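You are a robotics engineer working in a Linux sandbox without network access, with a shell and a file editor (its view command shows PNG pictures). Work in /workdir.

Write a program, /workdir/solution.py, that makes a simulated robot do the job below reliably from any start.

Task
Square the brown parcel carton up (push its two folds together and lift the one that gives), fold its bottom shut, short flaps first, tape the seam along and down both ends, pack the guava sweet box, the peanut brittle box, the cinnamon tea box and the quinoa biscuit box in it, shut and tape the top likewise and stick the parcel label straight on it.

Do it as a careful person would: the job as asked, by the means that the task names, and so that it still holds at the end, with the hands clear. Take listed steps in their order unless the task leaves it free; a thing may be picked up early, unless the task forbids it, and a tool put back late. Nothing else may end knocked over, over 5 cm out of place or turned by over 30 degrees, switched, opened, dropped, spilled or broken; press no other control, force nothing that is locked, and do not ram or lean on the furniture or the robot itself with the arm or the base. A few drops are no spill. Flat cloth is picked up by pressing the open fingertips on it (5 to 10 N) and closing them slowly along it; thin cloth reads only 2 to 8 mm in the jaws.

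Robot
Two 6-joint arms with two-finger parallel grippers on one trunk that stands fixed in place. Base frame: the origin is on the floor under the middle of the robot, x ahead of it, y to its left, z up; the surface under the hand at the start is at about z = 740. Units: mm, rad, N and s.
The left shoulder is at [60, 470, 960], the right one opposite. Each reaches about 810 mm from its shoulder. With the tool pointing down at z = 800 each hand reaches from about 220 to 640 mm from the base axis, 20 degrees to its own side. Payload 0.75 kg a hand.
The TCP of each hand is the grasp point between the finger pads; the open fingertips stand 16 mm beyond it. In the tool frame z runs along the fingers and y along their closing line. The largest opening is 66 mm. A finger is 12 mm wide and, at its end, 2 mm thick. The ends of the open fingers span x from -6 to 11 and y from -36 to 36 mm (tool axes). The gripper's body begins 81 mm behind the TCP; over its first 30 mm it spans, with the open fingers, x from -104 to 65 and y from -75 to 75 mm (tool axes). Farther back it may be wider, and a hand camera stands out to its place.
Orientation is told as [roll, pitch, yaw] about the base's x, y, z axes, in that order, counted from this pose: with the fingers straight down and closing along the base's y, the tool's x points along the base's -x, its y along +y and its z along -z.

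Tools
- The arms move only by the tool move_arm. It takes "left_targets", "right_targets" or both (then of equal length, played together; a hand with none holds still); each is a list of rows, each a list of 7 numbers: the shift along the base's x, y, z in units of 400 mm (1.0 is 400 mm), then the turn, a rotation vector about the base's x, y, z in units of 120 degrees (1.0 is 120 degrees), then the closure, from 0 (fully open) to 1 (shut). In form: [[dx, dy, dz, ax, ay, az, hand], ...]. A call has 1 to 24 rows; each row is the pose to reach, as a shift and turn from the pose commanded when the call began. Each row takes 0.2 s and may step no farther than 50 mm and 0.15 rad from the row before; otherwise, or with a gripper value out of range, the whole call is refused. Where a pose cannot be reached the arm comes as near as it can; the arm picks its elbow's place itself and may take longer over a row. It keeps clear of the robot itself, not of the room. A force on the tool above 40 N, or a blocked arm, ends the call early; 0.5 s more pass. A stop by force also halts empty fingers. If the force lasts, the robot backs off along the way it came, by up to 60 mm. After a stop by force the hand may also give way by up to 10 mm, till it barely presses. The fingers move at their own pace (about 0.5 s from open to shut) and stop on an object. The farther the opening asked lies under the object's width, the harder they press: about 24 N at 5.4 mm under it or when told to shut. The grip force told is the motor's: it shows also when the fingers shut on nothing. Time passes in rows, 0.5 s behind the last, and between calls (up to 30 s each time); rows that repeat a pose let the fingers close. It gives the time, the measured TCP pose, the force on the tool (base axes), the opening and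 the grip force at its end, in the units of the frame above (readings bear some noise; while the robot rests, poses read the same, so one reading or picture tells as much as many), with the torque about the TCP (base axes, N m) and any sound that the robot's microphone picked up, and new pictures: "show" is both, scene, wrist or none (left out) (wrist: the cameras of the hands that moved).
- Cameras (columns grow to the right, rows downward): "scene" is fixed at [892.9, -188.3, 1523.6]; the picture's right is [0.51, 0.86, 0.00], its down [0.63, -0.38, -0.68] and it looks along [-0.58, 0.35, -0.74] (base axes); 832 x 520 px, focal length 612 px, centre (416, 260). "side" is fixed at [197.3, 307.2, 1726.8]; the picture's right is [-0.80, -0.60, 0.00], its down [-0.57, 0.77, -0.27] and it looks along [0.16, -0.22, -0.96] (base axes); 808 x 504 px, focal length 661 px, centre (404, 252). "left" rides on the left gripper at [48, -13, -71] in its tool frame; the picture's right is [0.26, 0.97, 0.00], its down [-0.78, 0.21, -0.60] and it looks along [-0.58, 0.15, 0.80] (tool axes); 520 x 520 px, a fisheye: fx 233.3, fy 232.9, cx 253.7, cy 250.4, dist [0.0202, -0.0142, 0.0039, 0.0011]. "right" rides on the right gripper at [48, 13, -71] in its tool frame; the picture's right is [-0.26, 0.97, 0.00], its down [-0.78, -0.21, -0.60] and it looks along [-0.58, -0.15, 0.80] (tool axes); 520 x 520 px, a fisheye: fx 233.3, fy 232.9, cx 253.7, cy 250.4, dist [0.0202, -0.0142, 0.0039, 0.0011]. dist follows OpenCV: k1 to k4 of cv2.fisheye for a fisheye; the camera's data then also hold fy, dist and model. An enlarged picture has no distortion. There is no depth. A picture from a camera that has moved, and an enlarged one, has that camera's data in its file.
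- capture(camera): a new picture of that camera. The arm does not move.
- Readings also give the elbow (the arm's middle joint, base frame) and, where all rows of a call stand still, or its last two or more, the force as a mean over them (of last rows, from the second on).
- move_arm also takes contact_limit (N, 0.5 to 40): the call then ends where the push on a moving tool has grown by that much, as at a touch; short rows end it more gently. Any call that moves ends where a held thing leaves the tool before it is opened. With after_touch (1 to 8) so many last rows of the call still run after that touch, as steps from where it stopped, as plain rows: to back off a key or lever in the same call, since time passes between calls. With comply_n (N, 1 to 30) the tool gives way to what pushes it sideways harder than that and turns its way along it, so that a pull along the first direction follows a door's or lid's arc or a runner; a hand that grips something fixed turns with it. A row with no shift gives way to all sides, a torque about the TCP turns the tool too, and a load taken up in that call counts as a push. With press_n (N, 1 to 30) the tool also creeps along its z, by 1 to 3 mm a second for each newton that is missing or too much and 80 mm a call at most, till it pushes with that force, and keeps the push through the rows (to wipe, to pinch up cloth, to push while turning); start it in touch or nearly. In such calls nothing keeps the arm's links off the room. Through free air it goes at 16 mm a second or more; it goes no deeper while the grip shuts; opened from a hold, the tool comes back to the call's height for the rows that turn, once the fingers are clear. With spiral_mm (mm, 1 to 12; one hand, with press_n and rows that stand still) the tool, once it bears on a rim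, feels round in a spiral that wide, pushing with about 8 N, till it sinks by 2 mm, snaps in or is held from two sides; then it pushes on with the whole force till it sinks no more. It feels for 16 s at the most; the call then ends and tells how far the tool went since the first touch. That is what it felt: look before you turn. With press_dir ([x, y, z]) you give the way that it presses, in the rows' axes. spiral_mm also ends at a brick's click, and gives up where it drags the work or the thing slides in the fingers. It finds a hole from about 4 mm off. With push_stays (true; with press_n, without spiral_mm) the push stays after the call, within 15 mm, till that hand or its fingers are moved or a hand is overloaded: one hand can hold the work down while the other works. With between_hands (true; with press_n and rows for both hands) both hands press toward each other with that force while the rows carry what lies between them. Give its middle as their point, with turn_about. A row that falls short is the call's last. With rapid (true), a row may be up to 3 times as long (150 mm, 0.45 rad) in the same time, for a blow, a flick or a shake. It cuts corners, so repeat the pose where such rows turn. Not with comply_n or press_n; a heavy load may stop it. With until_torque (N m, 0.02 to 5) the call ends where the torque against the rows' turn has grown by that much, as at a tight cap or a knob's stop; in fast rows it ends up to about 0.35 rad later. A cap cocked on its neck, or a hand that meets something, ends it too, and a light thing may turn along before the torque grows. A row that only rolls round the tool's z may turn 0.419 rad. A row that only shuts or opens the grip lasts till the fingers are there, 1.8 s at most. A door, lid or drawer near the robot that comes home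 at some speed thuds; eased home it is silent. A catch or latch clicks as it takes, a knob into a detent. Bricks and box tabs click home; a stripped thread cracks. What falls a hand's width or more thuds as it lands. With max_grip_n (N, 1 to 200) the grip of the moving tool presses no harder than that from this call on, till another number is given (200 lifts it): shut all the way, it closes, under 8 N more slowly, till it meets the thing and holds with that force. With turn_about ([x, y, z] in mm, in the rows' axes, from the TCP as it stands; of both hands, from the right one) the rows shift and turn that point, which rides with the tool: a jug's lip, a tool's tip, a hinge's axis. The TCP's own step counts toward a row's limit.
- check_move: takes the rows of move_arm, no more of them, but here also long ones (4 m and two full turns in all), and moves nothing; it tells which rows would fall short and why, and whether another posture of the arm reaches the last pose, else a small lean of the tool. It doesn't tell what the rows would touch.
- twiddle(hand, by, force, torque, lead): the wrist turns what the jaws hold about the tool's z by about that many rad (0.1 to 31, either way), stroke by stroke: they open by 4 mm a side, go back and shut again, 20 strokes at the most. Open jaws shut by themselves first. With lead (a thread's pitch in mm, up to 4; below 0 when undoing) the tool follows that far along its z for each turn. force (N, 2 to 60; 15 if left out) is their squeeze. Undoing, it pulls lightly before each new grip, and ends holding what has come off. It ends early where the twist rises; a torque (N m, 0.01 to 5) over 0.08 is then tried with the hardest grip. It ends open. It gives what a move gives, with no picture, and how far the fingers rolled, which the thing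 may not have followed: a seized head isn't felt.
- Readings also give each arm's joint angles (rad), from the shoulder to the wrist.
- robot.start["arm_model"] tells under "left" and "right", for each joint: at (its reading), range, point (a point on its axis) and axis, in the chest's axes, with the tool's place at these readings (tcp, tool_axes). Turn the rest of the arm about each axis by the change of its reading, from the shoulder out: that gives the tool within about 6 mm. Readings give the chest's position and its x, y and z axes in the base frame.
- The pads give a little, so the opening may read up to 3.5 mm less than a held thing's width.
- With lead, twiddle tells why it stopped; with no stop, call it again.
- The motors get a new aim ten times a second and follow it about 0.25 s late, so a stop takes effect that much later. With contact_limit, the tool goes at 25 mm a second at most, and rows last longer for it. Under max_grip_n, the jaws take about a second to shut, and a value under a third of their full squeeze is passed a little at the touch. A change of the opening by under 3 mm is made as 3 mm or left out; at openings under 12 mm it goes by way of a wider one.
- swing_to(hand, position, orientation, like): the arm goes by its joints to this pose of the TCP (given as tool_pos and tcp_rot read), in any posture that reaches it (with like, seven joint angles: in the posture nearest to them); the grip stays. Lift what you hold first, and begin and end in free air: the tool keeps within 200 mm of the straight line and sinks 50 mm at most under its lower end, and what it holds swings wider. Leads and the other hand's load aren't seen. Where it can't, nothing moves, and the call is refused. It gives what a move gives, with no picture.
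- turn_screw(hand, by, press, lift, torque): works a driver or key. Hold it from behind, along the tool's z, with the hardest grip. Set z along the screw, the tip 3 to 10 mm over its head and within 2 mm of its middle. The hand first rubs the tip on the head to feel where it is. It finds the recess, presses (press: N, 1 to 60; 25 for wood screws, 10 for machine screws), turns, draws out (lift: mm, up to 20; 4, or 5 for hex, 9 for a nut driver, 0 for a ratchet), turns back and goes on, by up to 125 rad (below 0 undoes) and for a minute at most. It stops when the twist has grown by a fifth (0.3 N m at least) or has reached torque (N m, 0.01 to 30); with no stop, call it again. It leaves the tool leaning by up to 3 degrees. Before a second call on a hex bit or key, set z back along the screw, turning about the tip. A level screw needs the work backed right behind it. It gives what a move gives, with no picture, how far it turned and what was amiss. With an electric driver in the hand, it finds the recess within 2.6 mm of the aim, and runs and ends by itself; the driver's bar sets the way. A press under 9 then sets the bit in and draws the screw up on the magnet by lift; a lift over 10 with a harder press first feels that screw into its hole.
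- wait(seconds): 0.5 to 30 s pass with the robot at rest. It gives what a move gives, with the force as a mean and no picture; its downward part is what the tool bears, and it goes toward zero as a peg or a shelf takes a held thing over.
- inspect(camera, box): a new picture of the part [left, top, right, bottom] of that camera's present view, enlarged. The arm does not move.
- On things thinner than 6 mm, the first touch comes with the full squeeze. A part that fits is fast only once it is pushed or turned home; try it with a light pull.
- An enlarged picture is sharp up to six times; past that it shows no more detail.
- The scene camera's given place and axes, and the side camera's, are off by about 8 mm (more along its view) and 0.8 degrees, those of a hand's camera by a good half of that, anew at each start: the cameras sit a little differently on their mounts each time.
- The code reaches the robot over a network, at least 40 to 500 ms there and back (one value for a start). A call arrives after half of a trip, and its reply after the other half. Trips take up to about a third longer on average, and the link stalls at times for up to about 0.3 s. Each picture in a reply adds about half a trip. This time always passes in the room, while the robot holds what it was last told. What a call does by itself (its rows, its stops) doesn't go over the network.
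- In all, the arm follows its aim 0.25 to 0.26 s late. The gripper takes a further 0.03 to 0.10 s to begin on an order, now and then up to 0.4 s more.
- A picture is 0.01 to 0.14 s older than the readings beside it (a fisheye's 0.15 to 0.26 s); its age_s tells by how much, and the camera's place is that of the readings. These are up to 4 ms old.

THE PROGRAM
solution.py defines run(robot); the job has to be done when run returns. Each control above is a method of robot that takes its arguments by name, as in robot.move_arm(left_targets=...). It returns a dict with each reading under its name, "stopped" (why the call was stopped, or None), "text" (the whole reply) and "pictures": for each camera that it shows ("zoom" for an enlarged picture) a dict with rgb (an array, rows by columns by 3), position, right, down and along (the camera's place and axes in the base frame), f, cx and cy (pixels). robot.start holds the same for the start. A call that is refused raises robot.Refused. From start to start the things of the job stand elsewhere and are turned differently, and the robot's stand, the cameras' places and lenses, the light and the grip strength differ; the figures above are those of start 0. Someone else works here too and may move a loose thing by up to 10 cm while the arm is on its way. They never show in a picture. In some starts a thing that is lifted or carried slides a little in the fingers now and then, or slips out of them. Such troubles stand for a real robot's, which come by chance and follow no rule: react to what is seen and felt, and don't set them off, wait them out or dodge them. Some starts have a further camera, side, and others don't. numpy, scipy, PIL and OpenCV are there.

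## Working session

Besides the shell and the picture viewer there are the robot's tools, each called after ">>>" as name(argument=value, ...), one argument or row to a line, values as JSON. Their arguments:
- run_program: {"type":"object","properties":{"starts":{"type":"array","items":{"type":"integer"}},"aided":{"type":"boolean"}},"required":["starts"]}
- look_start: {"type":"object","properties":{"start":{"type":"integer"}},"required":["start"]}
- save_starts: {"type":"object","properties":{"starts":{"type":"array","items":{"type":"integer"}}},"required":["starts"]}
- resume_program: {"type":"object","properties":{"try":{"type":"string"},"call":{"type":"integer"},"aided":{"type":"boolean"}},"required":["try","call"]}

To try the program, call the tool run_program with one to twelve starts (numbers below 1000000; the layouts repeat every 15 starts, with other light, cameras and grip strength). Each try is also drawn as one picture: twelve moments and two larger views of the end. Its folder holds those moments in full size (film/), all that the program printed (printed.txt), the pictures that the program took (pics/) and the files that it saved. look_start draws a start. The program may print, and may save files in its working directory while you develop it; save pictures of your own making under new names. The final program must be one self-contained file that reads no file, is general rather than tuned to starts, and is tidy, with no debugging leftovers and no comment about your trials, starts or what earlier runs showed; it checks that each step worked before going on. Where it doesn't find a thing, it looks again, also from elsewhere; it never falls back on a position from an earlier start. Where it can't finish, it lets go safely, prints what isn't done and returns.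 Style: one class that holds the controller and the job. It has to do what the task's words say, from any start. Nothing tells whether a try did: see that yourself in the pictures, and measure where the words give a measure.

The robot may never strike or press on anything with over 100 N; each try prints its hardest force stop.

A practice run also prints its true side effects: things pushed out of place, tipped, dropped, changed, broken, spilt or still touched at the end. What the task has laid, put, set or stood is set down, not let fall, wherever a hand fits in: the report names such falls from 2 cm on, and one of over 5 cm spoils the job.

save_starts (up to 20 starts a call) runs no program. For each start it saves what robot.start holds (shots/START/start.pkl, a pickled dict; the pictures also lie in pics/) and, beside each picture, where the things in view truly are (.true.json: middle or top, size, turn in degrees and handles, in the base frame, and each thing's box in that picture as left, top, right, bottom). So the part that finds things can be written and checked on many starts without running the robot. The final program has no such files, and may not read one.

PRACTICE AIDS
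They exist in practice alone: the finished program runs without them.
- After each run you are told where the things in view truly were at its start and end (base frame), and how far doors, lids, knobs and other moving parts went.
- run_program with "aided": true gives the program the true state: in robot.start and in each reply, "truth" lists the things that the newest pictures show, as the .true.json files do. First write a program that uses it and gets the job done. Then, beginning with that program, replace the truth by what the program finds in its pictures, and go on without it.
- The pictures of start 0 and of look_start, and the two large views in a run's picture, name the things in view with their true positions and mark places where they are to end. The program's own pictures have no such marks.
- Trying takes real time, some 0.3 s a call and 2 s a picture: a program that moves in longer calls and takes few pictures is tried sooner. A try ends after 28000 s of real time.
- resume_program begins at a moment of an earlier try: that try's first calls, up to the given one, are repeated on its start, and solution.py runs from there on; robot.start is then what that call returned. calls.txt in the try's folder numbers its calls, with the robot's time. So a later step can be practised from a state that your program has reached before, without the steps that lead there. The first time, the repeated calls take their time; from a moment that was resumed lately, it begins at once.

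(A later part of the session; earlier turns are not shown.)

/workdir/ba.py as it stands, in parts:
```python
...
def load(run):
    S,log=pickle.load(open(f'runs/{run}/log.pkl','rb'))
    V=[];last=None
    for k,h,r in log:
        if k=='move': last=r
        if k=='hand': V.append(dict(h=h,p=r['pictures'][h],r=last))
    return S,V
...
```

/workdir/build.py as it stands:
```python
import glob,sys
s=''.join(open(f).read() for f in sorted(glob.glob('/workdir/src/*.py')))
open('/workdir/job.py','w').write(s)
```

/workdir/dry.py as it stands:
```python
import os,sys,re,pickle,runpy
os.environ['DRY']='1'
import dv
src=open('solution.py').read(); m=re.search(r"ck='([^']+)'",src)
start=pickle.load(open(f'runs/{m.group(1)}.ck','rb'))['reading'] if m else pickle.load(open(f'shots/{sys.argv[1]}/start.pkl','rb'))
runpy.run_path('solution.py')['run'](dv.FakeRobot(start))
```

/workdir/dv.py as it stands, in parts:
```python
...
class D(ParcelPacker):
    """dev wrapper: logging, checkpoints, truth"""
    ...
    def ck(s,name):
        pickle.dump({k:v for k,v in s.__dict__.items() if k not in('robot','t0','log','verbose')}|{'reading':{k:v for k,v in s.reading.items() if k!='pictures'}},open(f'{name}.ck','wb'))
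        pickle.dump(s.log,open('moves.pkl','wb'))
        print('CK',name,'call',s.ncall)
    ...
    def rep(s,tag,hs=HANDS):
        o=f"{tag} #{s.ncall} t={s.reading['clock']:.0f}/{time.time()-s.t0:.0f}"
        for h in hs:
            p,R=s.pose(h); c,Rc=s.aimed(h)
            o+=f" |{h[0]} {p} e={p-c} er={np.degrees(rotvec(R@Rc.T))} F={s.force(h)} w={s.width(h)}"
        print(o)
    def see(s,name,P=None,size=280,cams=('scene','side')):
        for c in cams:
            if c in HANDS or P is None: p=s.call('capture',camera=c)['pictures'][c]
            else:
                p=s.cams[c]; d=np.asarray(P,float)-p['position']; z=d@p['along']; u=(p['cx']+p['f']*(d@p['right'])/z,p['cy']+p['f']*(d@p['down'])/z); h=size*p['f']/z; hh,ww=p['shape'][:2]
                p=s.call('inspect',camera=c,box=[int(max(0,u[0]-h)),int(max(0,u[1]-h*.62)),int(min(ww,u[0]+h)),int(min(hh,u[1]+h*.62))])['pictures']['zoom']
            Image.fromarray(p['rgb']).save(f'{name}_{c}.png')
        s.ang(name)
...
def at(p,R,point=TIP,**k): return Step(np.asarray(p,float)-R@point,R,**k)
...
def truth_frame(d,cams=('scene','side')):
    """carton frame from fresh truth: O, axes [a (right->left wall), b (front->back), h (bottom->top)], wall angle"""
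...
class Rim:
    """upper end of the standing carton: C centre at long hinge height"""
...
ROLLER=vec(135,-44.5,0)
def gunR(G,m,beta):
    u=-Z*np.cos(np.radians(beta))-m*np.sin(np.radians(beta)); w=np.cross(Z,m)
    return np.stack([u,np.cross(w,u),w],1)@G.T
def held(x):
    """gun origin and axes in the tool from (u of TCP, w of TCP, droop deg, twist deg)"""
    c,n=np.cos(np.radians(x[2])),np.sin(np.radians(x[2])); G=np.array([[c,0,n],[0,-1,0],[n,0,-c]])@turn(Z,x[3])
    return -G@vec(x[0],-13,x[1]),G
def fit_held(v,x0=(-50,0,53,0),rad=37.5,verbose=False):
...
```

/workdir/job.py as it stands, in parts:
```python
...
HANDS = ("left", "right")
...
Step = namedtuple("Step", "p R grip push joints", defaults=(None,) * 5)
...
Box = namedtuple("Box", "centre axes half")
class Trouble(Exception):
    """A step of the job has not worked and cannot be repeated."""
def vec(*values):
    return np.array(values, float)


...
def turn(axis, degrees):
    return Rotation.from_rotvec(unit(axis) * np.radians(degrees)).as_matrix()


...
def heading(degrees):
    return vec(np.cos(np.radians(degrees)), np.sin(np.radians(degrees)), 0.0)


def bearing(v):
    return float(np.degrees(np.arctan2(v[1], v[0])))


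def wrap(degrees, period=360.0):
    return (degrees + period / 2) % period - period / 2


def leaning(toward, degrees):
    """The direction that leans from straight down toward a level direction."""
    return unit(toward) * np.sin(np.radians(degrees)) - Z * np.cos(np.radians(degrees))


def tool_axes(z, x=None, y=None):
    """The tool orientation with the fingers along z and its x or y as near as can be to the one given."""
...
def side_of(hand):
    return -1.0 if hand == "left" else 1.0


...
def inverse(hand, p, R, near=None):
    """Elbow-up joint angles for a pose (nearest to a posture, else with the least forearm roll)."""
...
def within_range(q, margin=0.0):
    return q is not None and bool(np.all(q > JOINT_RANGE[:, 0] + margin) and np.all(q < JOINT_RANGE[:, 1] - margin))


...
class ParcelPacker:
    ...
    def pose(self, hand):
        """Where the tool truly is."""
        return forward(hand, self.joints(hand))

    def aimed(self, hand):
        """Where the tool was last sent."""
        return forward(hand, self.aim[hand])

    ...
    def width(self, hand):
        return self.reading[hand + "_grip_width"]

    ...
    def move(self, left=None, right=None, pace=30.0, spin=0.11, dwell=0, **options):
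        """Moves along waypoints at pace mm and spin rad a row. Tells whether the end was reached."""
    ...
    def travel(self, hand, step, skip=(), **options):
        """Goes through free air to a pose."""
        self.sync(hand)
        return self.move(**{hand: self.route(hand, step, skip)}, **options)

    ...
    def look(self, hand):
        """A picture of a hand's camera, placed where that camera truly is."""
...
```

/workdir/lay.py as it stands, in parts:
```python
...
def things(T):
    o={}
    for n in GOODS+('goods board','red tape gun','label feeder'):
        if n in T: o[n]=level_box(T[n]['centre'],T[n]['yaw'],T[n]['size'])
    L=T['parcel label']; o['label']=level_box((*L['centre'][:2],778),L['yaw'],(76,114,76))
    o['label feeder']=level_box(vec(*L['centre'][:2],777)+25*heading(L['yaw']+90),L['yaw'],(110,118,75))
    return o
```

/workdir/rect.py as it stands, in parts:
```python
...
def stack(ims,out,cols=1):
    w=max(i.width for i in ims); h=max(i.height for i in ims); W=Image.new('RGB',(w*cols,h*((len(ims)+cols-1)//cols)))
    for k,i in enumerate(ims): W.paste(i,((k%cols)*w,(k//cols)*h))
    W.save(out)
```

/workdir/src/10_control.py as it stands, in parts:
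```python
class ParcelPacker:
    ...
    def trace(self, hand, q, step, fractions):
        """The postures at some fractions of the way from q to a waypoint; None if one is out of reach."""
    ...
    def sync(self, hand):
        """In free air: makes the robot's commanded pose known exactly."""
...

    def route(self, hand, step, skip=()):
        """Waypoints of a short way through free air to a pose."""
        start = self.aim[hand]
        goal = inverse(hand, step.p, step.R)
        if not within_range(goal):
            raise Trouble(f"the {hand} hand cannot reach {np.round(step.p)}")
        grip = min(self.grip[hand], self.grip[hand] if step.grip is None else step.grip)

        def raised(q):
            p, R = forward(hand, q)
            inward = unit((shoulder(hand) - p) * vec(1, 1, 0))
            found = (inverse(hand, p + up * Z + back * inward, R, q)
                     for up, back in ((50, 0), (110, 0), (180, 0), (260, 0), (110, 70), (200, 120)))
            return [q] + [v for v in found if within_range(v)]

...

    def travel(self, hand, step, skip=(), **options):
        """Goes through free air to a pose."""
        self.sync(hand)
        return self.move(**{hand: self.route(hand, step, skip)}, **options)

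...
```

```bash
cd /workdir && cat > solution.py <<'EOF'
import sys; sys.path.insert(0,'/workdir')
from dv import *
def run(robot):
    d=D(robot,ck='041_start11/beside'); O,F,th=truth_frame(d); r=Rim(O,F)
    m=r.a; top=r.C+2*Z; W=3.5*Z; ax=np.stack([r.a,r.b,Z],1)
    x0=fit_held(d.look('left'),(-60,-2,53,0)); print(x0); c,G=held(x0); roller=c+G@ROLLER
    def say(k,look=False):
        p,R=d.pose('left'); u=R@G[:,0]; print(k,d.ncall,(p+R@roller-top)@ax,'beta %.0f'%np.degrees(np.arctan2(-u@m,-u[2])),d.width('left'),fit_held(d.look('left'),x0) if look else '')
        return (p+R@roller-top)@ax
    def g(a,z,b,sk=0,f=None,n=None): return at(top+a*m+z*Z,turn(m,-sk)@gunR(G,m,b),roller,push=None if f is None else W-f*n)
    a=-126; B=-24
    d.move(g(-134,-14,B),pace=8)
    for f in (6,8,10):
        d.move(g(a,-14,B,0,f,-m),pace=3,dwell=2); a=say(f'touch{f}',True)[0]
        for z in (-35,-58,-35,-14):
            d.move(g(a,z,B),pace=4,dwell=1); a=say(f'z{z}')[0]
        truth_frame(d)
    d.move(g(-140,-14,B,0,0,-m),pace=4,dwell=1); say('off',True)
    d.move([g(-130,40,0),g(60,100,20),g(200,100,20)],pace=15); say('off')
    p,R=d.aimed('right'); d.move(right=[Step(p+15*Z,push=0*Z),Step(p+40*Z-40*r.a)],pace=10)
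    d.move(right=at(top-190*m+10*Z,tool_axes(leaning(m,55),x=Z),grip=0,joints=True),dwell=1); d.see('end',top,260,['right']); d.ck('end')
EOF
python3 dry.py | tail -30
```

```text
   frame [425.4 254.9 866.4] a 77.6 h [   1.3   -2.1 -100. ] wall 89.7 n 12 res 35.4
[-60.  -2.  53.   0.]
touch6 310 [-126.    0.  -14.] beta -24 21.8 [-60.  -2.  53.   0.]
z-35 311 [-126.   -0.  -35.] beta -24 21.8 
z-58 312 [-126.   -0.  -58.] beta -24 21.8 
z-35 313 [-126.   -0.  -35.] beta -24 21.8 
z-14 314 [-126.   -0.  -14.] beta -24 21.8 
   frame [425.4 254.9 866.4] a 77.6 h [   1.3   -2.1 -100. ] wall 89.7 n 12 res 35.4
touch8 317 [-126.    0.  -14.] beta -24 21.8 [-60.  -2.  53.   0.]
z-35 318 [-126.   -0.  -35.] beta -24 21.8 
z-58 319 [-126.    0.  -58.] beta -24 21.8 
z-35 320 [-126.   -0.  -35.] beta -24 21.8 
z-14 321 [-126.    0.  -14.] beta -24 21.8 
   frame [425.4 254.9 866.4] a 77.6 h [   1.3   -2.1 -100. ] wall 89.7 n 12 res 35.4
touch10 324 [-126.    0.  -14.] beta -24 21.8 [-60.  -2.  53.   0.]
z-35 325 [-126.   -0.  -35.] beta -24 21.8 
z-58 326 [-126.    0.  -58.] beta -24 21.8 
z-35 327 [-126.    0.  -35.] beta -24 21.8 
z-14 328 [-126.    0.  -14.] beta -24 21.8 
   frame [425.4 254.9 866.4] a 77.6 h [   1.3   -2.1 -100. ] wall 89.7 n 12 res 35.4
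off 331 [-140.    0.  -14.] beta -24 21.8 [-60.  -2.  53.   0.]
off 333 [200.  -0. 100.] beta 20 21.8 
```

>>> resume_program(
  try="041_start11",
  call=306,
  aided=true,
)

```text
start 11: the program ran to its end; ended at 609 s after 37 calls; force stops 0; side effects: parcel gun is still touched; picture: runs/044_start11/film.png
truly, at the start (base frame, mm): brown parcel carton middle [372.0, 294.0, 742.0], turned -88.0 degrees; guava sweet box middle [328.0, -54.0, 768.0], turned -89.0 degrees; brown parcel carton inside top [328.0, 292.0, 818.0], turned -88.0 degrees; peanut brittle box middle [331.0, -166.0, 766.0], turned -89.0 degrees; cinnamon tea box middle [414.0, -52.0, 769.0], turned -89.0 degrees; quinoa biscuit box middle [417.0, -164.0, 767.0], turned -89.0 degrees; parcel label middle [533.0, -31.0, 815.0], turned -110.0 degrees; brown parcel carton left top flap middle [456.0, 332.0, 748.0], turned to 0.0 degrees (shut 90.0, open 0.0); brown parcel carton left wall middle [371.0, 329.0, 748.0], turned to 2.0 degrees (shut 90.0, open 0.0); brown parcel carton front top flap middle [461.0, 297.0, 742.0], turned to 0.0 degrees (shut 90.0, open 0.0); goods board middle [373.0, -109.0, 744.0], turned -89.0 degrees; brown parcel carton left bottom flap middle [286.0, 326.0, 748.0], turned to 0.0 degrees (shut 90.0, open 0.0); brown parcel carton back bottom flap middle [289.0, 141.0, 751.0], turned to 0.0 degrees (shut 90.0, open 0.0); brown parcel carton front bottom flap middle [283.0, 291.0, 742.0], turned to 0.0 degrees (shut 90.0, open 0.0); brown parcel carton back wall middle [378.0, 144.0, 751.0], turned to 178.0 degrees (shut 90.0, open 0.0); brown parcel carton back top flap middle [466.0, 147.0, 751.0], turned to 0.0 degrees (shut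 90.0, open 0.0)
truly, at the end (base frame, mm): brown parcel carton middle [346.0, 276.0, 866.0], turned -99.0 degrees; guava sweet box middle [328.0, -54.0, 768.0], turned -89.0 degrees; brown parcel carton inside top [422.0, 264.0, 911.0], turned -99.0 degrees; peanut brittle box middle [331.0, -166.0, 766.0], turned -89.0 degrees; cinnamon tea box middle [414.0, -52.0, 769.0], turned -89.0 degrees; quinoa biscuit box middle [417.0, -164.0, 767.0], turned -89.0 degrees; parcel label middle [533.0, -31.0, 815.0], turned -110.0 degrees; red tape gun middle [464.0, 459.0, 1168.0], turned -103.0 degrees; brown parcel carton right wall middle [405.0, 153.0, 866.0], turned to 89.7 degrees (shut 90.0, open 0.0); brown parcel carton right bottom flap middle [411.0, 191.0, 913.0], turned to 89.9 degrees (shut 90.0, open 0.0); brown parcel carton right top flap middle [405.0, 154.0, 782.0], turned to 1.4 degrees (shut 90.0, open 0.0); brown parcel carton back bottom flap middle [460.0, 258.0, 917.0], turned to 90.1 degrees (shut 90.0, open 0.0); brown parcel carton front bottom flap middle [384.0, 270.0, 917.0], turned to 90.2 degrees (shut 90.0, open 0.0); brown parcel carton back wall middle [498.0, 252.0, 866.0], turned to 90.3 degrees (shut 90.0, open 0.0); goods board middle [373.0, -109.0, 744.0], turned -89.0 degrees; label feeder middle [557.0, -40.0, 777.0], turned -110.0 degrees
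truly, parts that move: brown parcel carton left top flap turns from 90 (shut) to 0 (open) degrees: 0 at the start, 0 to 0 on the way, 0 at the end; brown parcel carton left wall turns from 90 (shut) to 0 (open) degrees: 2 at the start, 2 to 2 on the way, 2 at the end; brown parcel carton front top flap turns from 90 (shut) to 0 (open) degrees: 0 at the start, 0 to 1.1 on the way, 1.1 at the end; brown parcel carton left bottom flap turns from 90 (shut) to 0 (open) degrees: 0 at the start, 0 to 89.9 on the way, 89.9 at the end; brown parcel carton back bottom flap turns from 90 (shut) to 0 (open) degrees: 0 at the start, 0 to 90.2 on the way, 90.1 at the end; brown parcel carton front bottom flap turns from 90 (shut) to 0 (open) degrees: 0 at the start, 0 to 90.2 on the way, 90.2 at the end; brown parcel carton back wall turns from 90 (shut) to 0 (open) degrees: 178 at the start, 90.3 to 178 on the way, 90.3 at the end; brown parcel carton back top flap turns from 90 (shut) to 0 (open) degrees: 0 at the start, 0 to 0 on the way, 0 at the end
   frame [424.5 258.  866.4] a 79.0 h [   0.1   -0.1 -100. ] wall 89.7 n 9 res 1.2
[-62.9  -1.9  53.4  -0.5]
touch6 311 [-123.     2.4  -17.8] beta -24 21.8 [-62.1  -2.9  54.2   0.7]
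z-35 313 [-121.3    1.8  -38.6] beta -24 21.8 
z-58 314 [-120.4    1.   -61.6] beta -23 21.8 
z-35 315 [-119.4   -0.6  -37.5] beta -23 21.8 
z-14 316 [-119.    -0.9  -19.5] beta -23 21.8 
   frame [424.5 258.  866.2] a 79.0 h [  -0.1   -0.1 -100. ] wall 89.7 n 9 res 1.0
touch8 319 [-117.6   -0.8  -17.3] beta -23 22.1 [-61.1  -3.9  54.4   2.3]
  sound 321 heard: rip
z-35 321 [-116.9    0.5  -39.4] beta -23 22.1 
z-58 322 [-115.8   -0.1  -62.2] beta -23 22.1 
z-35 323 [-113.2   -0.5  -40.8] beta -23 22.4 
z-14 324 [-112.5    0.1  -18.8] beta -23 22.4 
   frame [424.5 258.  866.2] a 79.0 h [  -0.1   -0.1 -100. ] wall 89.7 n 9 res 1.0
  sound 327 heard: rip
touch10 327 [-107.6    1.7  -17.5] beta -23 23.0 [-61.2  -4.9  54.6   5.3]
  sound 329 heard: rip
z-35 329 [-107.2    1.5  -38.2] beta -22 23.0 
z-58 330 [-105.     0.4  -62.4] beta -23 23.0 
z-35 331 [-102.5    0.8  -40. ] beta -23 23.0 
  sound 332 heard: rip
z-14 332 [-102.1    0.6  -20.8] beta -22 23.0 
   frame [422.1 263.8 866.2] a 81.2 h [  -0.1   -0.1 -100. ] wall 89.7 n 9 res 1.5
off 335 [-139.7   -0.5  -17.9] beta -24 22.1 [-62.7  -4.4  54.5   2.2]
  sound 337 heard: snap
off 338 [201.6  -2.2  98. ] beta 20 21.8 
end: wall 90/90 bottom L90,R90,F90,B90 top L2,R1,F1,B1 c [346.0, 276.0, 866.0] -99.0 90 in [422.0, 264.0, 911.0] -99.0
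CK end call 343
```

View /workdir/runs/044_start11/end_right.png

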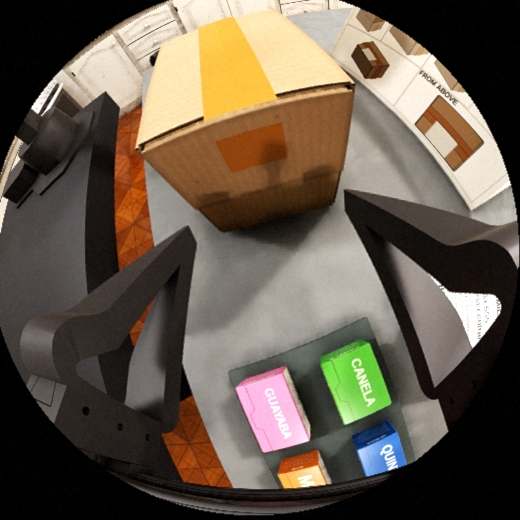

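```bash
cd /workdir; cat runs/042_start11/solution.py runs/042_start11/printed.txt; cat runs/040_start11/solution.py runs/040_start11/printed.txt
```

```text
import sys; sys.path.insert(0,'/workdir')
from dv import *
def run(robot):
    d=D(robot,ck='041_start11/end'); O,F,th=truth_frame(d); r=Rim(O,F)
    m=r.a; top=r.C+2*Z; W=3.5*Z; ax=np.stack([r.a,r.b,Z],1)
    x0=fit_held(d.look('left'),(-60,-2,53,0)); print(x0); c,G=held(x0); roller=c+G@ROLLER
    def say(k):
        p,R=d.pose('left'); u=R@G[:,0]; print(k,d.ncall,(p+R@roller-top)@ax,'beta %.0f'%np.degrees(np.arctan2(-u@m,-u[2])),d.width('left'),d.force('left'))
    def g(a,z,b,sk=0,f=None,n=Z): return at(top+a*m+z*Z,turn(m,-sk)@gunR(G,m,b),roller,push=None if f is None else W-f*n)
    d.move([g(-30,40,10,0,0),g(-40,25,10)],pace=15); d.move(g(20,25,10),pace=6,dwell=1); say('air')
    for b,f in ((10,1),(10,2),(10,3),(10,4),(10,6),(45,5),(60,5),(72,5),(84,5)):
        a0=-40 if b<70 else 20
        d.move([g(a0-10,25,b,0,0),g(a0-5,17,b)],pace=12); d.move(g(a0,12,b,0,f),pace=2,dwell=1); n=d.ncall
        d.move(g(a0+70,12,b),pace=6,dwell=1); say(f'b{b} f{f} (down {n})')
        d.move(g(a0+70,30,b,0,0),pace=10)
    print(fit_held(d.look('left'),x0))
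   frame [424.4 258.  866.3] a 79.0 h [  -0.    -0.1 -100. ] wall 89.7 n 7 res 1.0
[-62.4  -2.8  54.3   0.3]
air 326 [20.3  0.7 23.7] beta 10 21.8 [ 6.5 -2.9 -0.2]
b10 f1 (down 328) 329 [30.3  1.5 12.1] beta 10 21.8 [ 6.  -3.3  0.2]
b10 f2 (down 332) 333 [29.7  0.3 12.2] beta 10 21.8 [ 5.5 -2.9  0.9]
  sound 336 heard: rip
b10 f3 (down 336) 337 [29.7 -0.6 12. ] beta 10 21.8 [ 4.2 -3.8  2.5]
  sound 338 heard: snap, rip
  sound 340 heard: snap, rip
  sound 341 heard: rip, rip
b10 f4 (down 340) 341 [28.8 -0.7 12.3] beta 10 21.8 [ 4.  -2.7  1.6]
  sound 344 heard: snap, rip
  sound 345 heard: rip, rip
b10 f6 (down 344) 345 [26.9 -1.1 12.2] beta 10 21.8 [ 3.4 -3.1  4. ]
  sound 347 heard: snap
  sound 348 heard: rip
  sound 349 heard: rip, rip
b45 f5 (down 348) 349 [26.  -3.4 11.8] beta 46 21.8 [-4.5 -1.1 -0.3]
  sound 351 heard: snap
  sound 352 heard: rip
  sound 353 heard: rip, rip
b60 f5 (down 352) 353 [25.6 -3.6 11.5] beta 61 21.8 [-3.2 -2.4 -0.8]
  sound 357 heard: rip, rip
b72 f5 (down 356) 357 [87.3 -3.2 10.6] beta 73 21.8 [-3.6 -3.5  0.1]
  sound 359 heard: snap
  sound 360 heard: rip
  sound 361 heard: rip, rip
b84 f5 (down 360) 361 [87.4 -3.4 11.1] beta 85 21.8 [-3.8 -3.7  1.8]
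[-63.5  -3.4  54.3   0.8]
import sys; sys.path.insert(0,'/workdir')
from dv import *
def run(robot):
    d=D(robot,ck='038_start11/off'); O,F,th=truth_frame(d); r=Rim(O,F)
    d.things['carton']=Box(O+38*F[:,2],F,vec(116,80,90))
    p,R=d.aimed('right'); d.move(right=[Step(p+15*Z,push=0*Z),Step(p+60*Z-60*r.a)],pace=10)
    x0=fit_held(d.look('left'),(-57.5,-2,52.5,0)); print(x0)
    g=dict(centre=(458,601,769),yaw=-14)
    u=heading(g['yaw']); v=np.cross(Z,u); P=vec(*g['centre'])+x0[0]*u-13*v
    R=tool_axes(leaning(u,43),x=u)
    d.move(Step(P+130*Z,R,joints=True)); d.move(Step(P+35*Z,R),pace=15); d.move(Step(P+1*Z,R,push=0*Z),pace=5,dwell=2); d.rep('gun down',['left'])
    d.move(Step(grip=.3),dwell=3); d.move(Step(P+90*Z,R),pace=15); d.ck('gunback')
    # hug
    def pair(O,a,up,lam,gap=0,f=0,grip=None):
        out=[]
        for h in HANDS:
            n=a*side_of(h); z=n*np.cos(np.radians(lam))-up*np.sin(np.radians(lam))
            out.append(at(O-n*(114+gap),tool_axes(z,x=up),push=f*n,grip=grip))
        return out
    goal=vec(415,258,792.5); a2=heading(78)
    def way(s):
        W=[pair(O+40*Z,r.a,Z,25,f=4)]
        for t in np.linspace(0,1,13)[1:]:
            a=turn(Z,t*(78-bearing(r.a)))@r.a; c=O*(1-t)+goal*t; c[2]=906 if t<.8 else 906-(t-.8)*400
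            W.append(pair(c,a,turn(a,s*180*t)@Z,25*np.cos(np.pi*t),f=4))
        return W
    for h,st in zip(HANDS,pair(O+40*Z,r.a,Z,25,45,grip=.1)): d.travel(h,st)
    d.things.pop('carton')
    d.move(*pair(O,r.a,Z,25,8),pace=15,dwell=1); d.move(*pair(O,r.a,Z,25,0,4),pace=3,dwell=2); d.rep('hug'); d.ck('hug')
    W=way(-1)
    d.move(*W[0],pace=10,dwell=1); d.rep('lift'); d.see('lift',O,260,['scene'])
    d.move(*zip(*W[1:7]),pace=15,spin=.09,dwell=1); d.rep('half'); d.see('half',O,260,['scene'])
    d.move(*zip(*W[7:]),pace=15,spin=.09,dwell=1); d.rep('round'); d.see('round',O,260,['scene'])
    d.move(*pair(goal-1*Z,a2,-Z,-25,0,4),pace=5,dwell=2); d.rep('down')
    d.move(*pair(goal,a2,-Z,-25,3,0),pace=3,dwell=1); d.move(*pair(goal+30*Z,a2,-Z,-25,50,0),pace=15); truth_frame(d); d.see('up',O,260,['scene']); d.ck('up')
    L=d.T['parcel label']; print(L,d.T.get('label feeder')); c=vec(*L['centre']); e=heading(L['yaw']+90)
    d.things['carton']=level_box(goal+38*Z,78,(232,160,182))
    for i,(back,up,lean,side) in enumerate(((70,70,30,0),(100,20,65,0),(60,30,55,-70))):
        w=turn(Z,-side*.8)@e; d.travel('right',at(c-back*e+up*Z+side*np.cross(Z,e),tool_axes(leaning(w,lean),x=Z),grip=0)); d.move(right=Step(),dwell=1)
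        v=d.look('right'); Image.fromarray(v['rgb']).save(f'lab{i}.png'); pickle.dump(v,open(f'lab{i}.pkl','wb')); zoomh(d,f'labz{i}','right',c-40*e,90)
    d.ck('label')
   frame [436.2 203.  866.3] a 91.8 h [  -0.1   -0.1 -100. ] wall 89.7 n 9 res 1.2
[-59.   -2.9  54.8   0.1]
gun down #267 t=448/29 |l [398.7 604.6 770. ] e=[1.1 1.9 0. ] er=[ 0.4 -0.2 -0.1] F=[-3.2 -2.1  3.2] w=21.8
CK gunback call 269
hug #275 t=473/50 |l [432.6 334.9 867.9] e=[ 0.6  2.2 -2.4] er=[ 0.3 -0.1  0. ] F=[1.5 5.8 0.7] w=59.6 |r [441.   72.3 865.1] e=[ 0.6 -0.9 -5.2] er=[-0.6 -0.4 -0. ] F=[-5.9 -9.   1.6] w=59.1
CK hug call 275
lift #276 t=474/53 |l [433.6 334.9 909.7] e=[ 1.5  2.2 -0.6] er=[ 0.3 -0.2 -0.1] F=[-0.8  4.7 -3.3] w=59.9 |r [441.5  72.7 904.9] e=[ 1.1 -0.6 -5.4] er=[-0.4 -0.2  0. ] F=[ 2.3 -2.5 -3.6] w=59.1
lift: wall 90/90 bottom L90,R90,F90,B90 top L-0,R0,F1,B1 c [318.0, 201.0, 866.0] -88.0 90 in [394.0, 203.0, 911.0] -88.0
half #279 t=481/65 |l [440.4 360.4 904. ] e=[ 0.3  0.7 -2. ] er=[ 0.2  0.3 -0.1] F=[-4.8  2.3  3.6] w=59.6 |r [416.6 102.2 906. ] e=[-0.4  1.4  0. ] er=[0.4 0.3 0.2] F=[-4.2 -6.5  3.3] w=58.8
half: wall 90/90 bottom L90,R90,F90,B90 top L-0,R0,F1,B1 c [327.0, 236.0, 866.0] -92.0 90 in [404.0, 234.0, 911.0] -92.0
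round #282 t=488/78 |l [442.2 384.  833.1] e=[ 0.8  1.6 -2.4] er=[ 0.3 -0.  -0. ] F=[2.2 4.2 2.5] w=59.9 |r [391.1 130.7 830.4] e=[ 2.6 -2.9 -5. ] er=[-0.8 -0.1  0.1] F=[ 0.  -4.2  2.2] w=59.1
round: wall 90/90 bottom L90,R90,F90,B90 top L-0,R0,F1,B1 c [349.0, 272.0, 866.0] -101.0 90 in [425.0, 257.0, 911.0] -101.0
down #284 t=491/85 |l [442.3 384.4 799.1] e=[ 0.9  1.9 -1.9] er=[ 0.4 -0.2  0.2] F=[-3.4  2.5  1.8] w=59.9 |r [389.  133.8 797.6] e=[ 0.4  0.2 -3.4] er=[-0.2 -0.2  0.4] F=[-2.  -7.2  3.8] w=59.1
   frame [424.5 258.  866.3] a 79.0 h [  -0.1    0.  -100. ] wall 89.7 n 9 res 1.3
up: wall 90/90 bottom L90,R90,F90,B90 top L2,R1,F1,B1 c [349.0, 273.0, 866.0] -101.0 90 in [425.0, 258.0, 911.0] -101.0
CK up call 289
{'name': 'parcel label', 'centre': [533.0, -31.0, 815.0], 'size': [76.0, 114.0, 0.0], 'yaw': -110.0, 'tilt': 0, 'foot_top_z': [814.0, 816.0]} None
CK label call 304
```

```bash
cd /workdir && cat > solution.py <<'EOF'
import sys; sys.path.insert(0,'/workdir')
from dv import *
def run(robot):
    d=D(robot,ck='044_start11/end'); O,F,th=truth_frame(d); r=Rim(O,F)
    m=r.a; top=r.C+2*Z; W=3.5*Z; ax=np.stack([r.a,r.b,Z],1)
    x0=fit_held(d.look('left'),(-60,-2,53,0)); print(x0); c,G=held(x0); roller=c+G@ROLLER
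    def say(k,look=False):
        p,R=d.pose('left'); u=R@G[:,0]; print(k,d.ncall,(p+R@roller-top)@ax,'beta %.0f'%np.degrees(np.arctan2(-u@m,-u[2])),d.width('left'),fit_held(d.look('left'),x0) if look else '')
        return (p+R@roller-top)@ax
    def g(a,z,b,sk=0,f=None,n=Z): return at(top+a*m+z*Z,turn(m,-sk)@gunR(G,m,b),roller,push=None if f is None else W-f*n)
    H=top-75*r.a-60*r.b; way=r.a+.9*r.b; RR=tool_axes(leaning(way,62),x=Z)
    d.move(right=[at(top-170*m+40*Z-40*r.b,RR,grip=.7,joints=True),at(H+50*Z-20*way,RR)])
    d.move(right=[at(H+12*Z,RR),at(H,RR,push=-12*Z)],pace=6,dwell=2); d.rep('hold',['right'])
    for b,f in ((-12,6),(-27,6)):
        a0=20
        d.move([g(a0-10,35,b,0,0),g(a0-5,17,b)],pace=12); d.move(g(a0,12,b,0,f),pace=2,dwell=1); n=d.ncall
        d.move(g(a0+70,12,b),pace=6,dwell=1); say(f'b{b} f{f} (down {n})')
        d.move(g(a0+70,30,b,0,0),pace=10)
    B=-25
    d.move([g(0,35,10),g(-100,30,0),g(-135,20,-12),g(-140,-15,B),g(-134,-52,B)],pace=15,dwell=1); say('beside')
    d.move(g(-112,-52,B,0,7,-m),pace=3,dwell=2); say('touch',True)
    for z in (-38,-24,-12,-3):
        d.move(g(-112,z,B),pace=3,dwell=1); say(f'z{z}')
    d.move([g(-130,0,B,0,0),g(-122,18,-10),g(-104,20,5)],pace=6,dwell=1); say('over',True)
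    d.move(g(-104,12,10,0,6),pace=3,dwell=1); say('top')
    d.move(g(-40,12,10),pace=8,dwell=1); say('a40'); truth_frame(d)
    d.move([g(-30,40,10,0,0,Z),g(60,100,20),g(200,100,20)],pace=15); say('off')
    p,R=d.aimed('right'); d.move(right=[Step(p+15*Z,push=0*Z),Step(p+40*Z-40*r.a)],pace=10)
    d.move(right=at(top-190*m+10*Z,tool_axes(leaning(m,55),x=Z),grip=0,joints=True),dwell=1); d.see('end',top,260,['right'])
    x0=fit_held(d.look('left'),x0); print(x0)
    u=heading(-14); v=np.cross(Z,u); P=vec(458,601,769)+x0[0]*u-13*v; R=tool_axes(leaning(u,43),x=u)@turn(Z,0)
    d.things['carton']=Box(O+38*F[:,2],F,vec(114,79,90))
    d.move(g(350,120,20),pace=20); d.move(Step(P+200*Z,R,joints=True)); d.move(Step(P+35*Z,R),pace=15); d.move(Step(P+1*Z,R,push=0*Z),pace=5,dwell=2); d.rep('gun down',['left'])
    d.move(Step(grip=.3),dwell=3); d.move(Step(P+90*Z,R),pace=15); d.load['left']=np.zeros((0,4)); d.ck('gunback')
    O,F,th=truth_frame(d); r=Rim(O,F)
    def pair(O,a,up,lam,gap=0,f=0,grip=None):
        out=[]
        for h in HANDS:
            n=a*side_of(h); z=n*np.cos(np.radians(lam))-up*np.sin(np.radians(lam))
            out.append(at(O-n*(114+gap),tool_axes(z,x=up),push=f*n,grip=grip))
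        return out
    goal=vec(415,258,792.5); a2=heading(78); f=9
    def way(s):
        W=[pair(O+40*Z,r.a,Z,25,f=f)]
        for t in np.linspace(0,1,13)[1:]:
            a=turn(Z,t*(78-bearing(r.a)))@r.a; c=O*(1-t)+goal*t; c[2]=906 if t<.8 else 906-(t-.8)*400
            W.append(pair(c,a,turn(a,s*180*t)@Z,25*np.cos(np.pi*t),f=f))
        return W
    for h,st in zip(HANDS,pair(O+40*Z,r.a,Z,25,45,grip=.1)): d.travel(h,st)
    d.things.pop('carton')
    d.move(*pair(O,r.a,Z,25,8),pace=15,dwell=1); d.move(*pair(O,r.a,Z,25,0,f),pace=3,dwell=2); d.rep('hug'); d.ck('hug')
    W=way(-1)
    d.move(*W[0],pace=10,dwell=1); d.rep('lift'); truth_frame(d)
    d.move(*zip(*W[1:7]),pace=15,spin=.09,dwell=1); d.rep('half'); truth_frame(d)
    d.move(*zip(*W[7:]),pace=15,spin=.09,dwell=1); d.rep('round'); truth_frame(d)
    d.move(*pair(goal-1*Z,a2,-Z,-25,0,f),pace=5,dwell=2); d.rep('down')
    d.move(*pair(goal,a2,-Z,-25,3,0),pace=3,dwell=1); d.move(*pair(goal+30*Z,a2,-Z,-25,50,0),pace=15); truth_frame(d); d.see('up',O,260,['scene']); d.ck('up')
EOF
python3 dry.py | grep -v frame | cut -c1-150 | tail -40
```

```text
[-60.  -2.  53.   0.]
hold #349 t=627/0 |r [338.2 188.  923.7] e=[0. 0. 0.] er=[0. 0. 0.] F=[ 5.2  5.6 -2.5] w=66.1
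b-12 f6 (down 352) 353 [90.  0. 12.] beta -12 21.8 
b-27 f6 (down 356) 357 [90. -0. 12.] beta -27 21.8 
beside 360 [-134.   -0.  -52.] beta -25 21.8 
touch 361 [-112.   -0.  -52.] beta -25 21.8 [-60.  -2.  53.   0.]
z-38 362 [-112.   -0.  -38.] beta -25 21.8 
z-24 363 [-112.    0.  -24.] beta -25 21.8 
z-12 364 [-112.    0.  -12.] beta -25 21.8 
z-3 365 [-112.    0.   -3.] beta -25 21.8 
over 367 [-104.   -0.   20.] beta 5 21.8 [-60.  -2.  53.   0.]
top 368 [-104.   -0.   12.] beta 10 21.8 
a40 369 [-40.  -0.  12.] beta 10 21.8 
off 372 [200.  -0. 100.] beta 20 21.8 
[-60.  -2.  53.   0.]
   near 380 4 table left
   near 381 -30 table left
gun down #381 t=722/0 |l [396.6 602.9 770. ] e=[0. 0. 0.] er=[0. 0. 0.] F=[-1.9 -0.2 -4.8] w=21.8
   near 382 -30 table left
   near 383 -15 table left
hug #391 t=750/0 |l [450.  386.1 870.4] e=[0. 0. 0.] er=[0. 0. 0.] F=[-1.9 -0.2 -4.8] w=21.8 |r [398.6 131.7 870.4] e=[0. 0. 0.] er=[0. 0. 0.] F=[ 5.2
lift #392 t=752/0 |l [450.  386.1 910.4] e=[0. 0. 0.] er=[0. 0. 0.] F=[-1.9 -0.2 -4.8] w=21.8 |r [398.6 131.7 910.4] e=[0. 0. 0.] er=[0. 0. 0.] F=[ 5.Traceback (most recent call last):
  File "/workdir/dry.py", line 6, in <module>
    runpy.run_path('solution.py')['run'](dv.FakeRobot(start))
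    ~~~~~~~~~~~~~~~~~~~~~~~~~~~~~~~~~~~~^^^^^^^^^^^^^^^^^^^^^
  File "solution.py", line 54, in run
    d.move(*zip(*W[1:7]),pace=15,spin=.09,dwell=1); d.rep('half'); truth_frame(d)
    ~~~~~~^^^^^^^^^^^^^^^^^^^^^^^^^^^^^^^^^^^^^^^^
  File "/workdir/job.py", line 311, in move
    rows = self.plan(paths, pace, spin)
  File "/workdir/job.py", line 290, in plan
    raise Trouble(f"the {h} hand cannot reach {np.round(step.p if step.p is not None else 0)}")
job.Trouble: the right hand cannot reach [395. 132. 909.]
```

```bash
cd /workdir && cat > t4.py <<'EOF'
from dv import *
def pair(O,a,up,lam,gap=0):
    out=[]
    for h in HANDS:
        n=a*side_of(h); z=n*np.cos(np.radians(lam))-up*np.sin(np.radians(lam))
        out.append(at(O-n*(114+gap),tool_axes(z,x=up)))
    return out
for O,b in ((vec(422,262,906),81),(vec(415,258,906),78),(vec(436,203,906),92),(vec(420,200,906),85)):
  a=heading(b)
  for s in (-1,1):
    for i,h in enumerate(HANDS):
        q=None; rows=[]
        for t in np.linspace(0,1,25):
            st=pair(O,a,turn(a,s*180*t)@Z,25*np.cos(np.pi*t))[i]
            q=inverse(h,st.p,st.R,q)
            if q is None: break
            rows.append(q)
        rows=np.array(rows); print(O,b,s,h,len(rows),np.round(rows.min(0),2),np.round(rows.max(0),2))
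EOF
python3 -c "
import numpy as np
exec(open('t4.py').read().replace('from dv import *','from dv import *\nnp.set_printoptions(precision=2)'))"
```

```text
[422. 262. 906.] 81 -1 left 25 [-0.31  0.47  1.56  0.95  1.48 -2.37] [-0.21  0.77  1.96  1.28  1.9   0.76]
[422. 262. 906.] 81 -1 right 25 [ 0.85  0.78  1.09  1.43  0.28 -1.66] [1.01 0.96 1.4  2.74 0.83 1.44]
[422. 262. 906.] 81 1 left 25 [-0.31  0.45  1.58  0.94  1.48  0.76] [-0.21  0.76  1.97  1.28  1.89  3.92]
[422. 262. 906.] 81 1 right 25 [0.85 0.77 1.12 1.45 0.27 1.44] [1.01 0.95 1.41 2.75 0.84 4.63]
[415. 258. 906.] 78 -1 left 25 [-0.29  0.49  1.52  0.93  1.5  -2.37] [-0.18  0.78  1.92  1.26  1.92  0.76]
[415. 258. 906.] 78 -1 right 25 [ 0.88  0.74  1.22 -1.59 -0.82 -4.91] [ 1.05  0.91  1.46 -0.21 -0.25 -1.82]
[415. 258. 906.] 78 1 left 25 [-0.29  0.47  1.54  0.92  1.51  0.76] [-0.19  0.78  1.94  1.26  1.92  3.92]
[415. 258. 906.] 78 1 right 25 [ 0.88  0.73  1.24 -1.55 -0.82 -1.82] [ 1.06  0.9   1.47 -0.19 -0.23  1.38]
[436. 203. 906.] 92 -1 left 25 [-0.18  0.35  1.82  1.14  1.24 -2.36] [-0.11  0.65  2.21  1.57  1.68  0.77]
[436. 203. 906.] 92 -1 right 25 [ 0.68  0.75  0.96  1.34  0.61 -1.74] [0.8  1.02 1.45 2.2  1.11 1.37]
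[436. 203. 906.] 92 1 left 25 [-0.18  0.33  1.84  1.14  1.24  0.77] [-0.11  0.65  2.22  1.57  1.67  3.92]
[436. 203. 906.] 92 1 right 25 [0.69 0.74 0.99 1.35 0.6  1.37] [0.81 1.01 1.46 2.21 1.11 4.54]
[420. 200. 906.] 85 -1 left 25 [-0.16  0.39  1.72  1.08  1.32 -2.35] [-0.09  0.69  2.11  1.46  1.75  0.78]
[420. 200. 906.] 85 -1 right 25 [ 0.74  0.65  1.3  -1.62 -1.01 -5.05] [ 0.89  0.87  1.63 -0.62 -0.47 -1.94]
[420. 200. 906.] 85 1 left 25 [-0.16  0.37  1.74  1.07  1.32  0.78] [-0.09  0.69  2.13  1.46  1.74  3.93]
[420. 200. 906.] 85 1 right 25 [ 0.74  0.65  1.32 -1.59 -1.02 -1.94] [ 0.9   0.86  1.64 -0.61 -0.46  1.24]
```

```bash
cd /workdir && python3 - <<'EOF'
import re
s=open('src/10_control.py').read()
s=s.replace('''    def route(self, hand, step, skip=()):
        """Waypoints of a short way through free air to a pose."""
        start = self.aim[hand]
        goal = inverse(hand, step.p, step.R)
        if not within_range(goal):
            raise Trouble(f"the {hand} hand cannot reach {np.round(step.p)}")
''','''    def posture(self, hand, steps):
        """The posture at the first of some waypoints from which the others can be followed, or None."""
        plain = inverse(hand, steps[0].p, steps[0].R)
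        if plain is None:
            return None
        flipped = np.r_[plain[:3], wrap(plain[3] + np.pi, 2 * np.pi), -plain[4], wrap(plain[5] + np.pi, 2 * np.pi)]
        for start in filter(within_range, (plain, flipped)):
            way = [start]
            for step in steps[1:]:
                way = way and self.trace(hand, way[-1], step, np.linspace(0, 1, 5)[1:])
            if way:
                return start
        return None

    def route(self, hand, step, skip=(), then=()):
        """Waypoints of a short way through free air to a pose from which further ones can be followed."""
        start = self.aim[hand]
        goal = self.posture(hand, [step, *then])
        if goal is None:
            raise Trouble(f"the {hand} hand cannot reach {np.round(step.p)}")
''')
s=s.replace('''    def travel(self, hand, step, skip=(), **options):
        """Goes through free air to a pose."""
        self.sync(hand)
        return self.move(**{hand: self.route(hand, step, skip)}, **options)''','''    def travel(self, hand, step, skip=(), then=(), **options):
        """Goes through free air to a pose."""
        self.sync(hand)
        return self.move(**{hand: self.route(hand, step, skip, then)}, **options)''')
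open('src/10_control.py','w').write(s)
s=open('solution.py').read()
s=s.replace("for h,st in zip(HANDS,pair(O+40*Z,r.a,Z,25,45,grip=.1)): d.travel(h,st)","for h,st,w in zip(HANDS,pair(O+40*Z,r.a,Z,25,45,grip=.1),zip(*way(-1))): d.travel(h,st,then=w)")
open('solution.py','w').write(s)
EOF
python3 build.py; python3 dry.py | grep -v frame | cut -c1-150 | tail -8
```

```text
gun down #381 t=722/0 |l [396.6 602.9 770. ] e=[0. 0. 0.] er=[0. 0. 0.] F=[-1.9 -0.2 -4.8] w=21.8
   near 382 -30 table left
   near 383 -15 table left
hug #389 t=736/0 |l [450.  386.1 870.4] e=[0. 0. 0.] er=[0. 0. 0.] F=[-1.9 -0.2 -4.8] w=21.8 |r [398.6 131.7 870.4] e=[0. 0. 0.] er=[0. 0. 0.] F=[ 5.2
lift #390 t=738/0 |l [450.  386.1 910.4] e=[0. 0. 0.] er=[0. 0. 0.] F=[-1.9 -0.2 -4.8] w=21.8 |r [398.6 131.7 910.4] e=[0. 0. 0.] er=[0. 0. 0.] F=[ 5.
half #394 t=745/0 |l [449.  385.1 906. ] e=[0. 0. 0.] er=[0. 0. 0.] F=[-1.9 -0.2 -4.8] w=21.8 |r [396.2 130.6 906. ] e=[0. 0. 0.] er=[0. 0. 0.] F=[ 5.
round #398 t=752/1 |l [441.5 382.5 835.5] e=[0. 0. 0.] er=[0. 0. 0.] F=[-1.9 -0.2 -4.8] w=21.8 |r [388.5 133.5 835.5] e=[0. 0. 0.] er=[0. 0. 0.] F=[ 5
down #401 t=754/1 |l [441.5 382.5 801. ] e=[0. 0. 0.] er=[0. 0. 0.] F=[-1.9 -0.2 -4.8] w=21.8 |r [388.5 133.5 801. ] e=[0. 0. 0.] er=[0. 0. 0.] F=[ 5.
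```

>>> resume_program(
  try="044_start11",
  call=343,
  aided=true,
)

```text
start 11: the program ran to its end; ended at 754 s after 68 calls; force stops 0; side effects: none; picture: runs/045_start11/film.png
truly, at the start (base frame, mm): brown parcel carton middle [372.0, 294.0, 742.0], turned -88.0 degrees; guava sweet box middle [328.0, -54.0, 768.0], turned -89.0 degrees; brown parcel carton inside top [328.0, 292.0, 818.0], turned -88.0 degrees; peanut brittle box middle [331.0, -166.0, 766.0], turned -89.0 degrees; cinnamon tea box middle [414.0, -52.0, 769.0], turned -89.0 degrees; quinoa biscuit box middle [417.0, -164.0, 767.0], turned -89.0 degrees; parcel label middle [533.0, -31.0, 815.0], turned -110.0 degrees; brown parcel carton left top flap middle [456.0, 332.0, 748.0], turned to 0.0 degrees (shut 90.0, open 0.0); brown parcel carton left wall middle [371.0, 329.0, 748.0], turned to 2.0 degrees (shut 90.0, open 0.0); brown parcel carton front top flap middle [461.0, 297.0, 742.0], turned to 0.0 degrees (shut 90.0, open 0.0); goods board middle [373.0, -109.0, 744.0], turned -89.0 degrees; brown parcel carton left bottom flap middle [286.0, 326.0, 748.0], turned to 0.0 degrees (shut 90.0, open 0.0); brown parcel carton back bottom flap middle [289.0, 141.0, 751.0], turned to 0.0 degrees (shut 90.0, open 0.0); brown parcel carton front bottom flap middle [283.0, 291.0, 742.0], turned to 0.0 degrees (shut 90.0, open 0.0); brown parcel carton back wall middle [378.0, 144.0, 751.0], turned to 178.0 degrees (shut 90.0, open 0.0); brown parcel carton back top flap middle [466.0, 147.0, 751.0], turned to 0.0 degrees (shut 90.0, open 0.0)
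truly, at the end (base frame, mm): brown parcel carton middle [612.0, 219.0, 895.0], turned -87.0 degrees; guava sweet box middle [328.0, -54.0, 768.0], turned -89.0 degrees; brown parcel carton inside top [656.0, 221.0, 819.0], turned -87.0 degrees; peanut brittle box middle [331.0, -166.0, 766.0], turned -89.0 degrees; cinnamon tea box middle [414.0, -52.0, 769.0], turned -89.0 degrees; quinoa biscuit box middle [417.0, -164.0, 767.0], turned -89.0 degrees; parcel label middle [533.0, -31.0, 815.0], turned -110.0 degrees; brown parcel carton left top flap middle [522.0, 326.0, 818.0], turned to 1.0 degrees (shut 90.0, open 0.0); brown parcel carton right top flap middle [532.0, 103.0, 819.0], turned to 0.5 degrees (shut 90.0, open 0.0); red tape gun middle [450.0, 609.0, 769.0], turned -14.0 degrees; brown parcel carton left wall middle [607.0, 330.0, 818.0], turned to 89.7 degrees (shut 90.0, open 0.0); brown parcel carton front top flap middle [523.0, 215.0, 895.0], turned to 0.3 degrees (shut 90.0, open 0.0); brown parcel carton back top flap middle [523.0, 214.0, 743.0], turned to 1.3 degrees (shut 90.0, open 0.0); goods board middle [373.0, -109.0, 744.0], turned -89.0 degrees; label feeder middle [557.0, -40.0, 777.0], turned -110.0 degrees; brown parcel carton right wall middle [616.0, 107.0, 818.0], turned to 89.7 degrees (shut 90.0, open 0.0)
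truly, parts that move: brown parcel carton left top flap turns from 90 (shut) to 0 (open) degrees: 0 at the start, 0 to 1.4 on the way, 1 at the end; brown parcel carton left wall turns from 90 (shut) to 0 (open) degrees: 2 at the start, 2 to 89.7 on the way, 89.7 at the end; brown parcel carton front top flap turns from 90 (shut) to 0 (open) degrees: 0 at the start, 0 to 1.1 on the way, 0.3 at the end; brown parcel carton left bottom flap turns from 90 (shut) to 0 (open) degrees: 0 at the start, 0 to 90 on the way, 89.9 at the end; brown parcel carton back bottom flap turns from 90 (shut) to 0 (open) degrees: 0 at the start, 0 to 90.2 on the way, 90 at the end; brown parcel carton front bottom flap turns from 90 (shut) to 0 (open) degrees: 0 at the start, 0 to 90.3 on the way, 90.3 at the end; brown parcel carton back wall turns from 90 (shut) to 0 (open) degrees: 178 at the start, 90.3 to 178 on the way, 90.3 at the end; brown parcel carton back top flap turns from 90 (shut) to 0 (open) degrees: 0 at the start, 0 to 1.3 on the way, 1.3 at the end
8 21.8 
  sound 360 heard: snap
beside 361 [-135.    -0.9  -57.3] beta -25 21.8 
touch 362 [-113.6   -0.8  -56.4] beta -24 22.4 [-63.9  -3.1  54.2   4. ]
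z-38 364 [-112.6   -0.5  -40.8] beta -24 22.7 
z-24 365 [-112.8   -0.8  -29.7] beta -24 22.7 
z-12 366 [-112.8   -0.4  -17.1] beta -24 22.7 
z-3 367 [-112.5   -0.2   -7.6] beta -24 22.7 
over 369 [-104.7    0.1   16.7] beta 4 21.8 [-65.7  -1.7  53.7   0.2]
  sound 371 heard: rip
top 371 [-104.2   -1.2   13.8] beta 10 21.8 
  sound 372 heard: rip
a40 372 [-44.1  -1.6  13.8] beta 10 21.8 
   frame [422.1 263.8 866.2] a 81.2 h [  -0.1   -0.1 -100. ] wall 89.7 n 9 res 1.5
  sound 375 heard: snap
off 375 [203.1   0.   98. ] beta 19 21.8 
end: wall 90/90 bottom L90,R90,F90,B90 top L2,R1,F1,B1 c [346.0, 276.0, 866.0] -99.0 90 in [422.0, 264.0, 911.0] -99.0
[-66.4  -2.9  54.8  -0.1]
gun down #386 t=718/203 |l [391.6 606.  770.1] e=[1.2 1.6 0.1] er=[ 0.2 -0.2 -0.2] F=[-3.  -2.5  2.4] w=21.8
CK gunback call 388
   frame [422.3 263.7 866.3] a 81.1 h [   0.1   -0.  -100. ] wall 89.7 n 9 res 1.7
hug #394 t=730/219 |l [443.1 394.6 870. ] e=[ 0.8  2.6 -0.4] er=[ 0.3 -0.7  0.1] F=[ 8.1 11.5 -2.8] w=59.9 |r [404.6 133.8 864.2] e=[ 2.4 -1.7 -6.1] er=[-0.8 -0.2 -0.1] F=[ -5.8 -15.5   1.6] w=58.8
CK hug call 394
lift #395 t=732/223 |l [442.3 394.7 910.5] e=[0.  2.7 0.2] er=[-0.1 -0.3  0.1] F=[ 0.7  9.3 -3.1] w=59.9 |r [405.  134.  905.5] e=[ 2.8 -1.5 -4.9] er=[-0.6 -0.5 -0.1] F=[-0.6 -7.8 -3.1] w=58.8
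   frame [423.  265.5 866.3] a 81.7 h [  -0.    0. -100.] wall 89.7 n 10 res 1.6
half #399 t=739/237 |l [445.1 391.  905.9] e=[-0.   2.8 -0.1] er=[0.1 0.4 0.2] F=[-4.8  6.8  6.2] w=58.8 |r [395.2 136.  911.4] e=[-2.8  3.5  5.4] er=[1.  0.1 0.3] F=[ -4.5 -12.4   7. ] w=58.0
   frame [432.  263.  866.3] a 81.3 h [  -0.    0. -100.] wall 89.7 n 10 res 1.5
round #403 t=746/252 |l [442.7 383.1 834. ] e=[ 1.3  0.7 -1.5] er=[0.3 0.9 0.5] F=[3.3 7.9 2. ] w=59.9 |r [392.4 130.3 831.5] e=[ 3.9 -3.2 -3.9] er=[-0.4  0.2 -0.5] F=[-1.6 -7.1  2.2] w=58.8
   frame [462.7 248.5 866.4] a 77.9 h [   0.   -0. -100.] wall 89.7 n 10 res 1.6
down #406 t=749/259 |l [437.5 366.7 799.2] e=[ -4.  -15.8  -1.8] er=[-0.3  0.2 -1.8] F=[-4.3 -0.4  3.8] w=59.9 |r [375.6 143.5 803.7] e=[-12.9  10.    2.7] er=[ 0.6 -0.2  1.2] F=[-2.8 -4.6  3.2] w=59.1
   frame [611.7 218.5 818.2] a 92.4 h [-99.9  -4.2   0.3] wall 89.7 n 7 res 1.5
up: wall 90/90 bottom L90,R90,F90,B90 top L1,R0,F0,B1 c [612.0, 219.0, 895.0] -87.0 180 in [656.0, 221.0, 819.0] -87.0
CK up call 411
```

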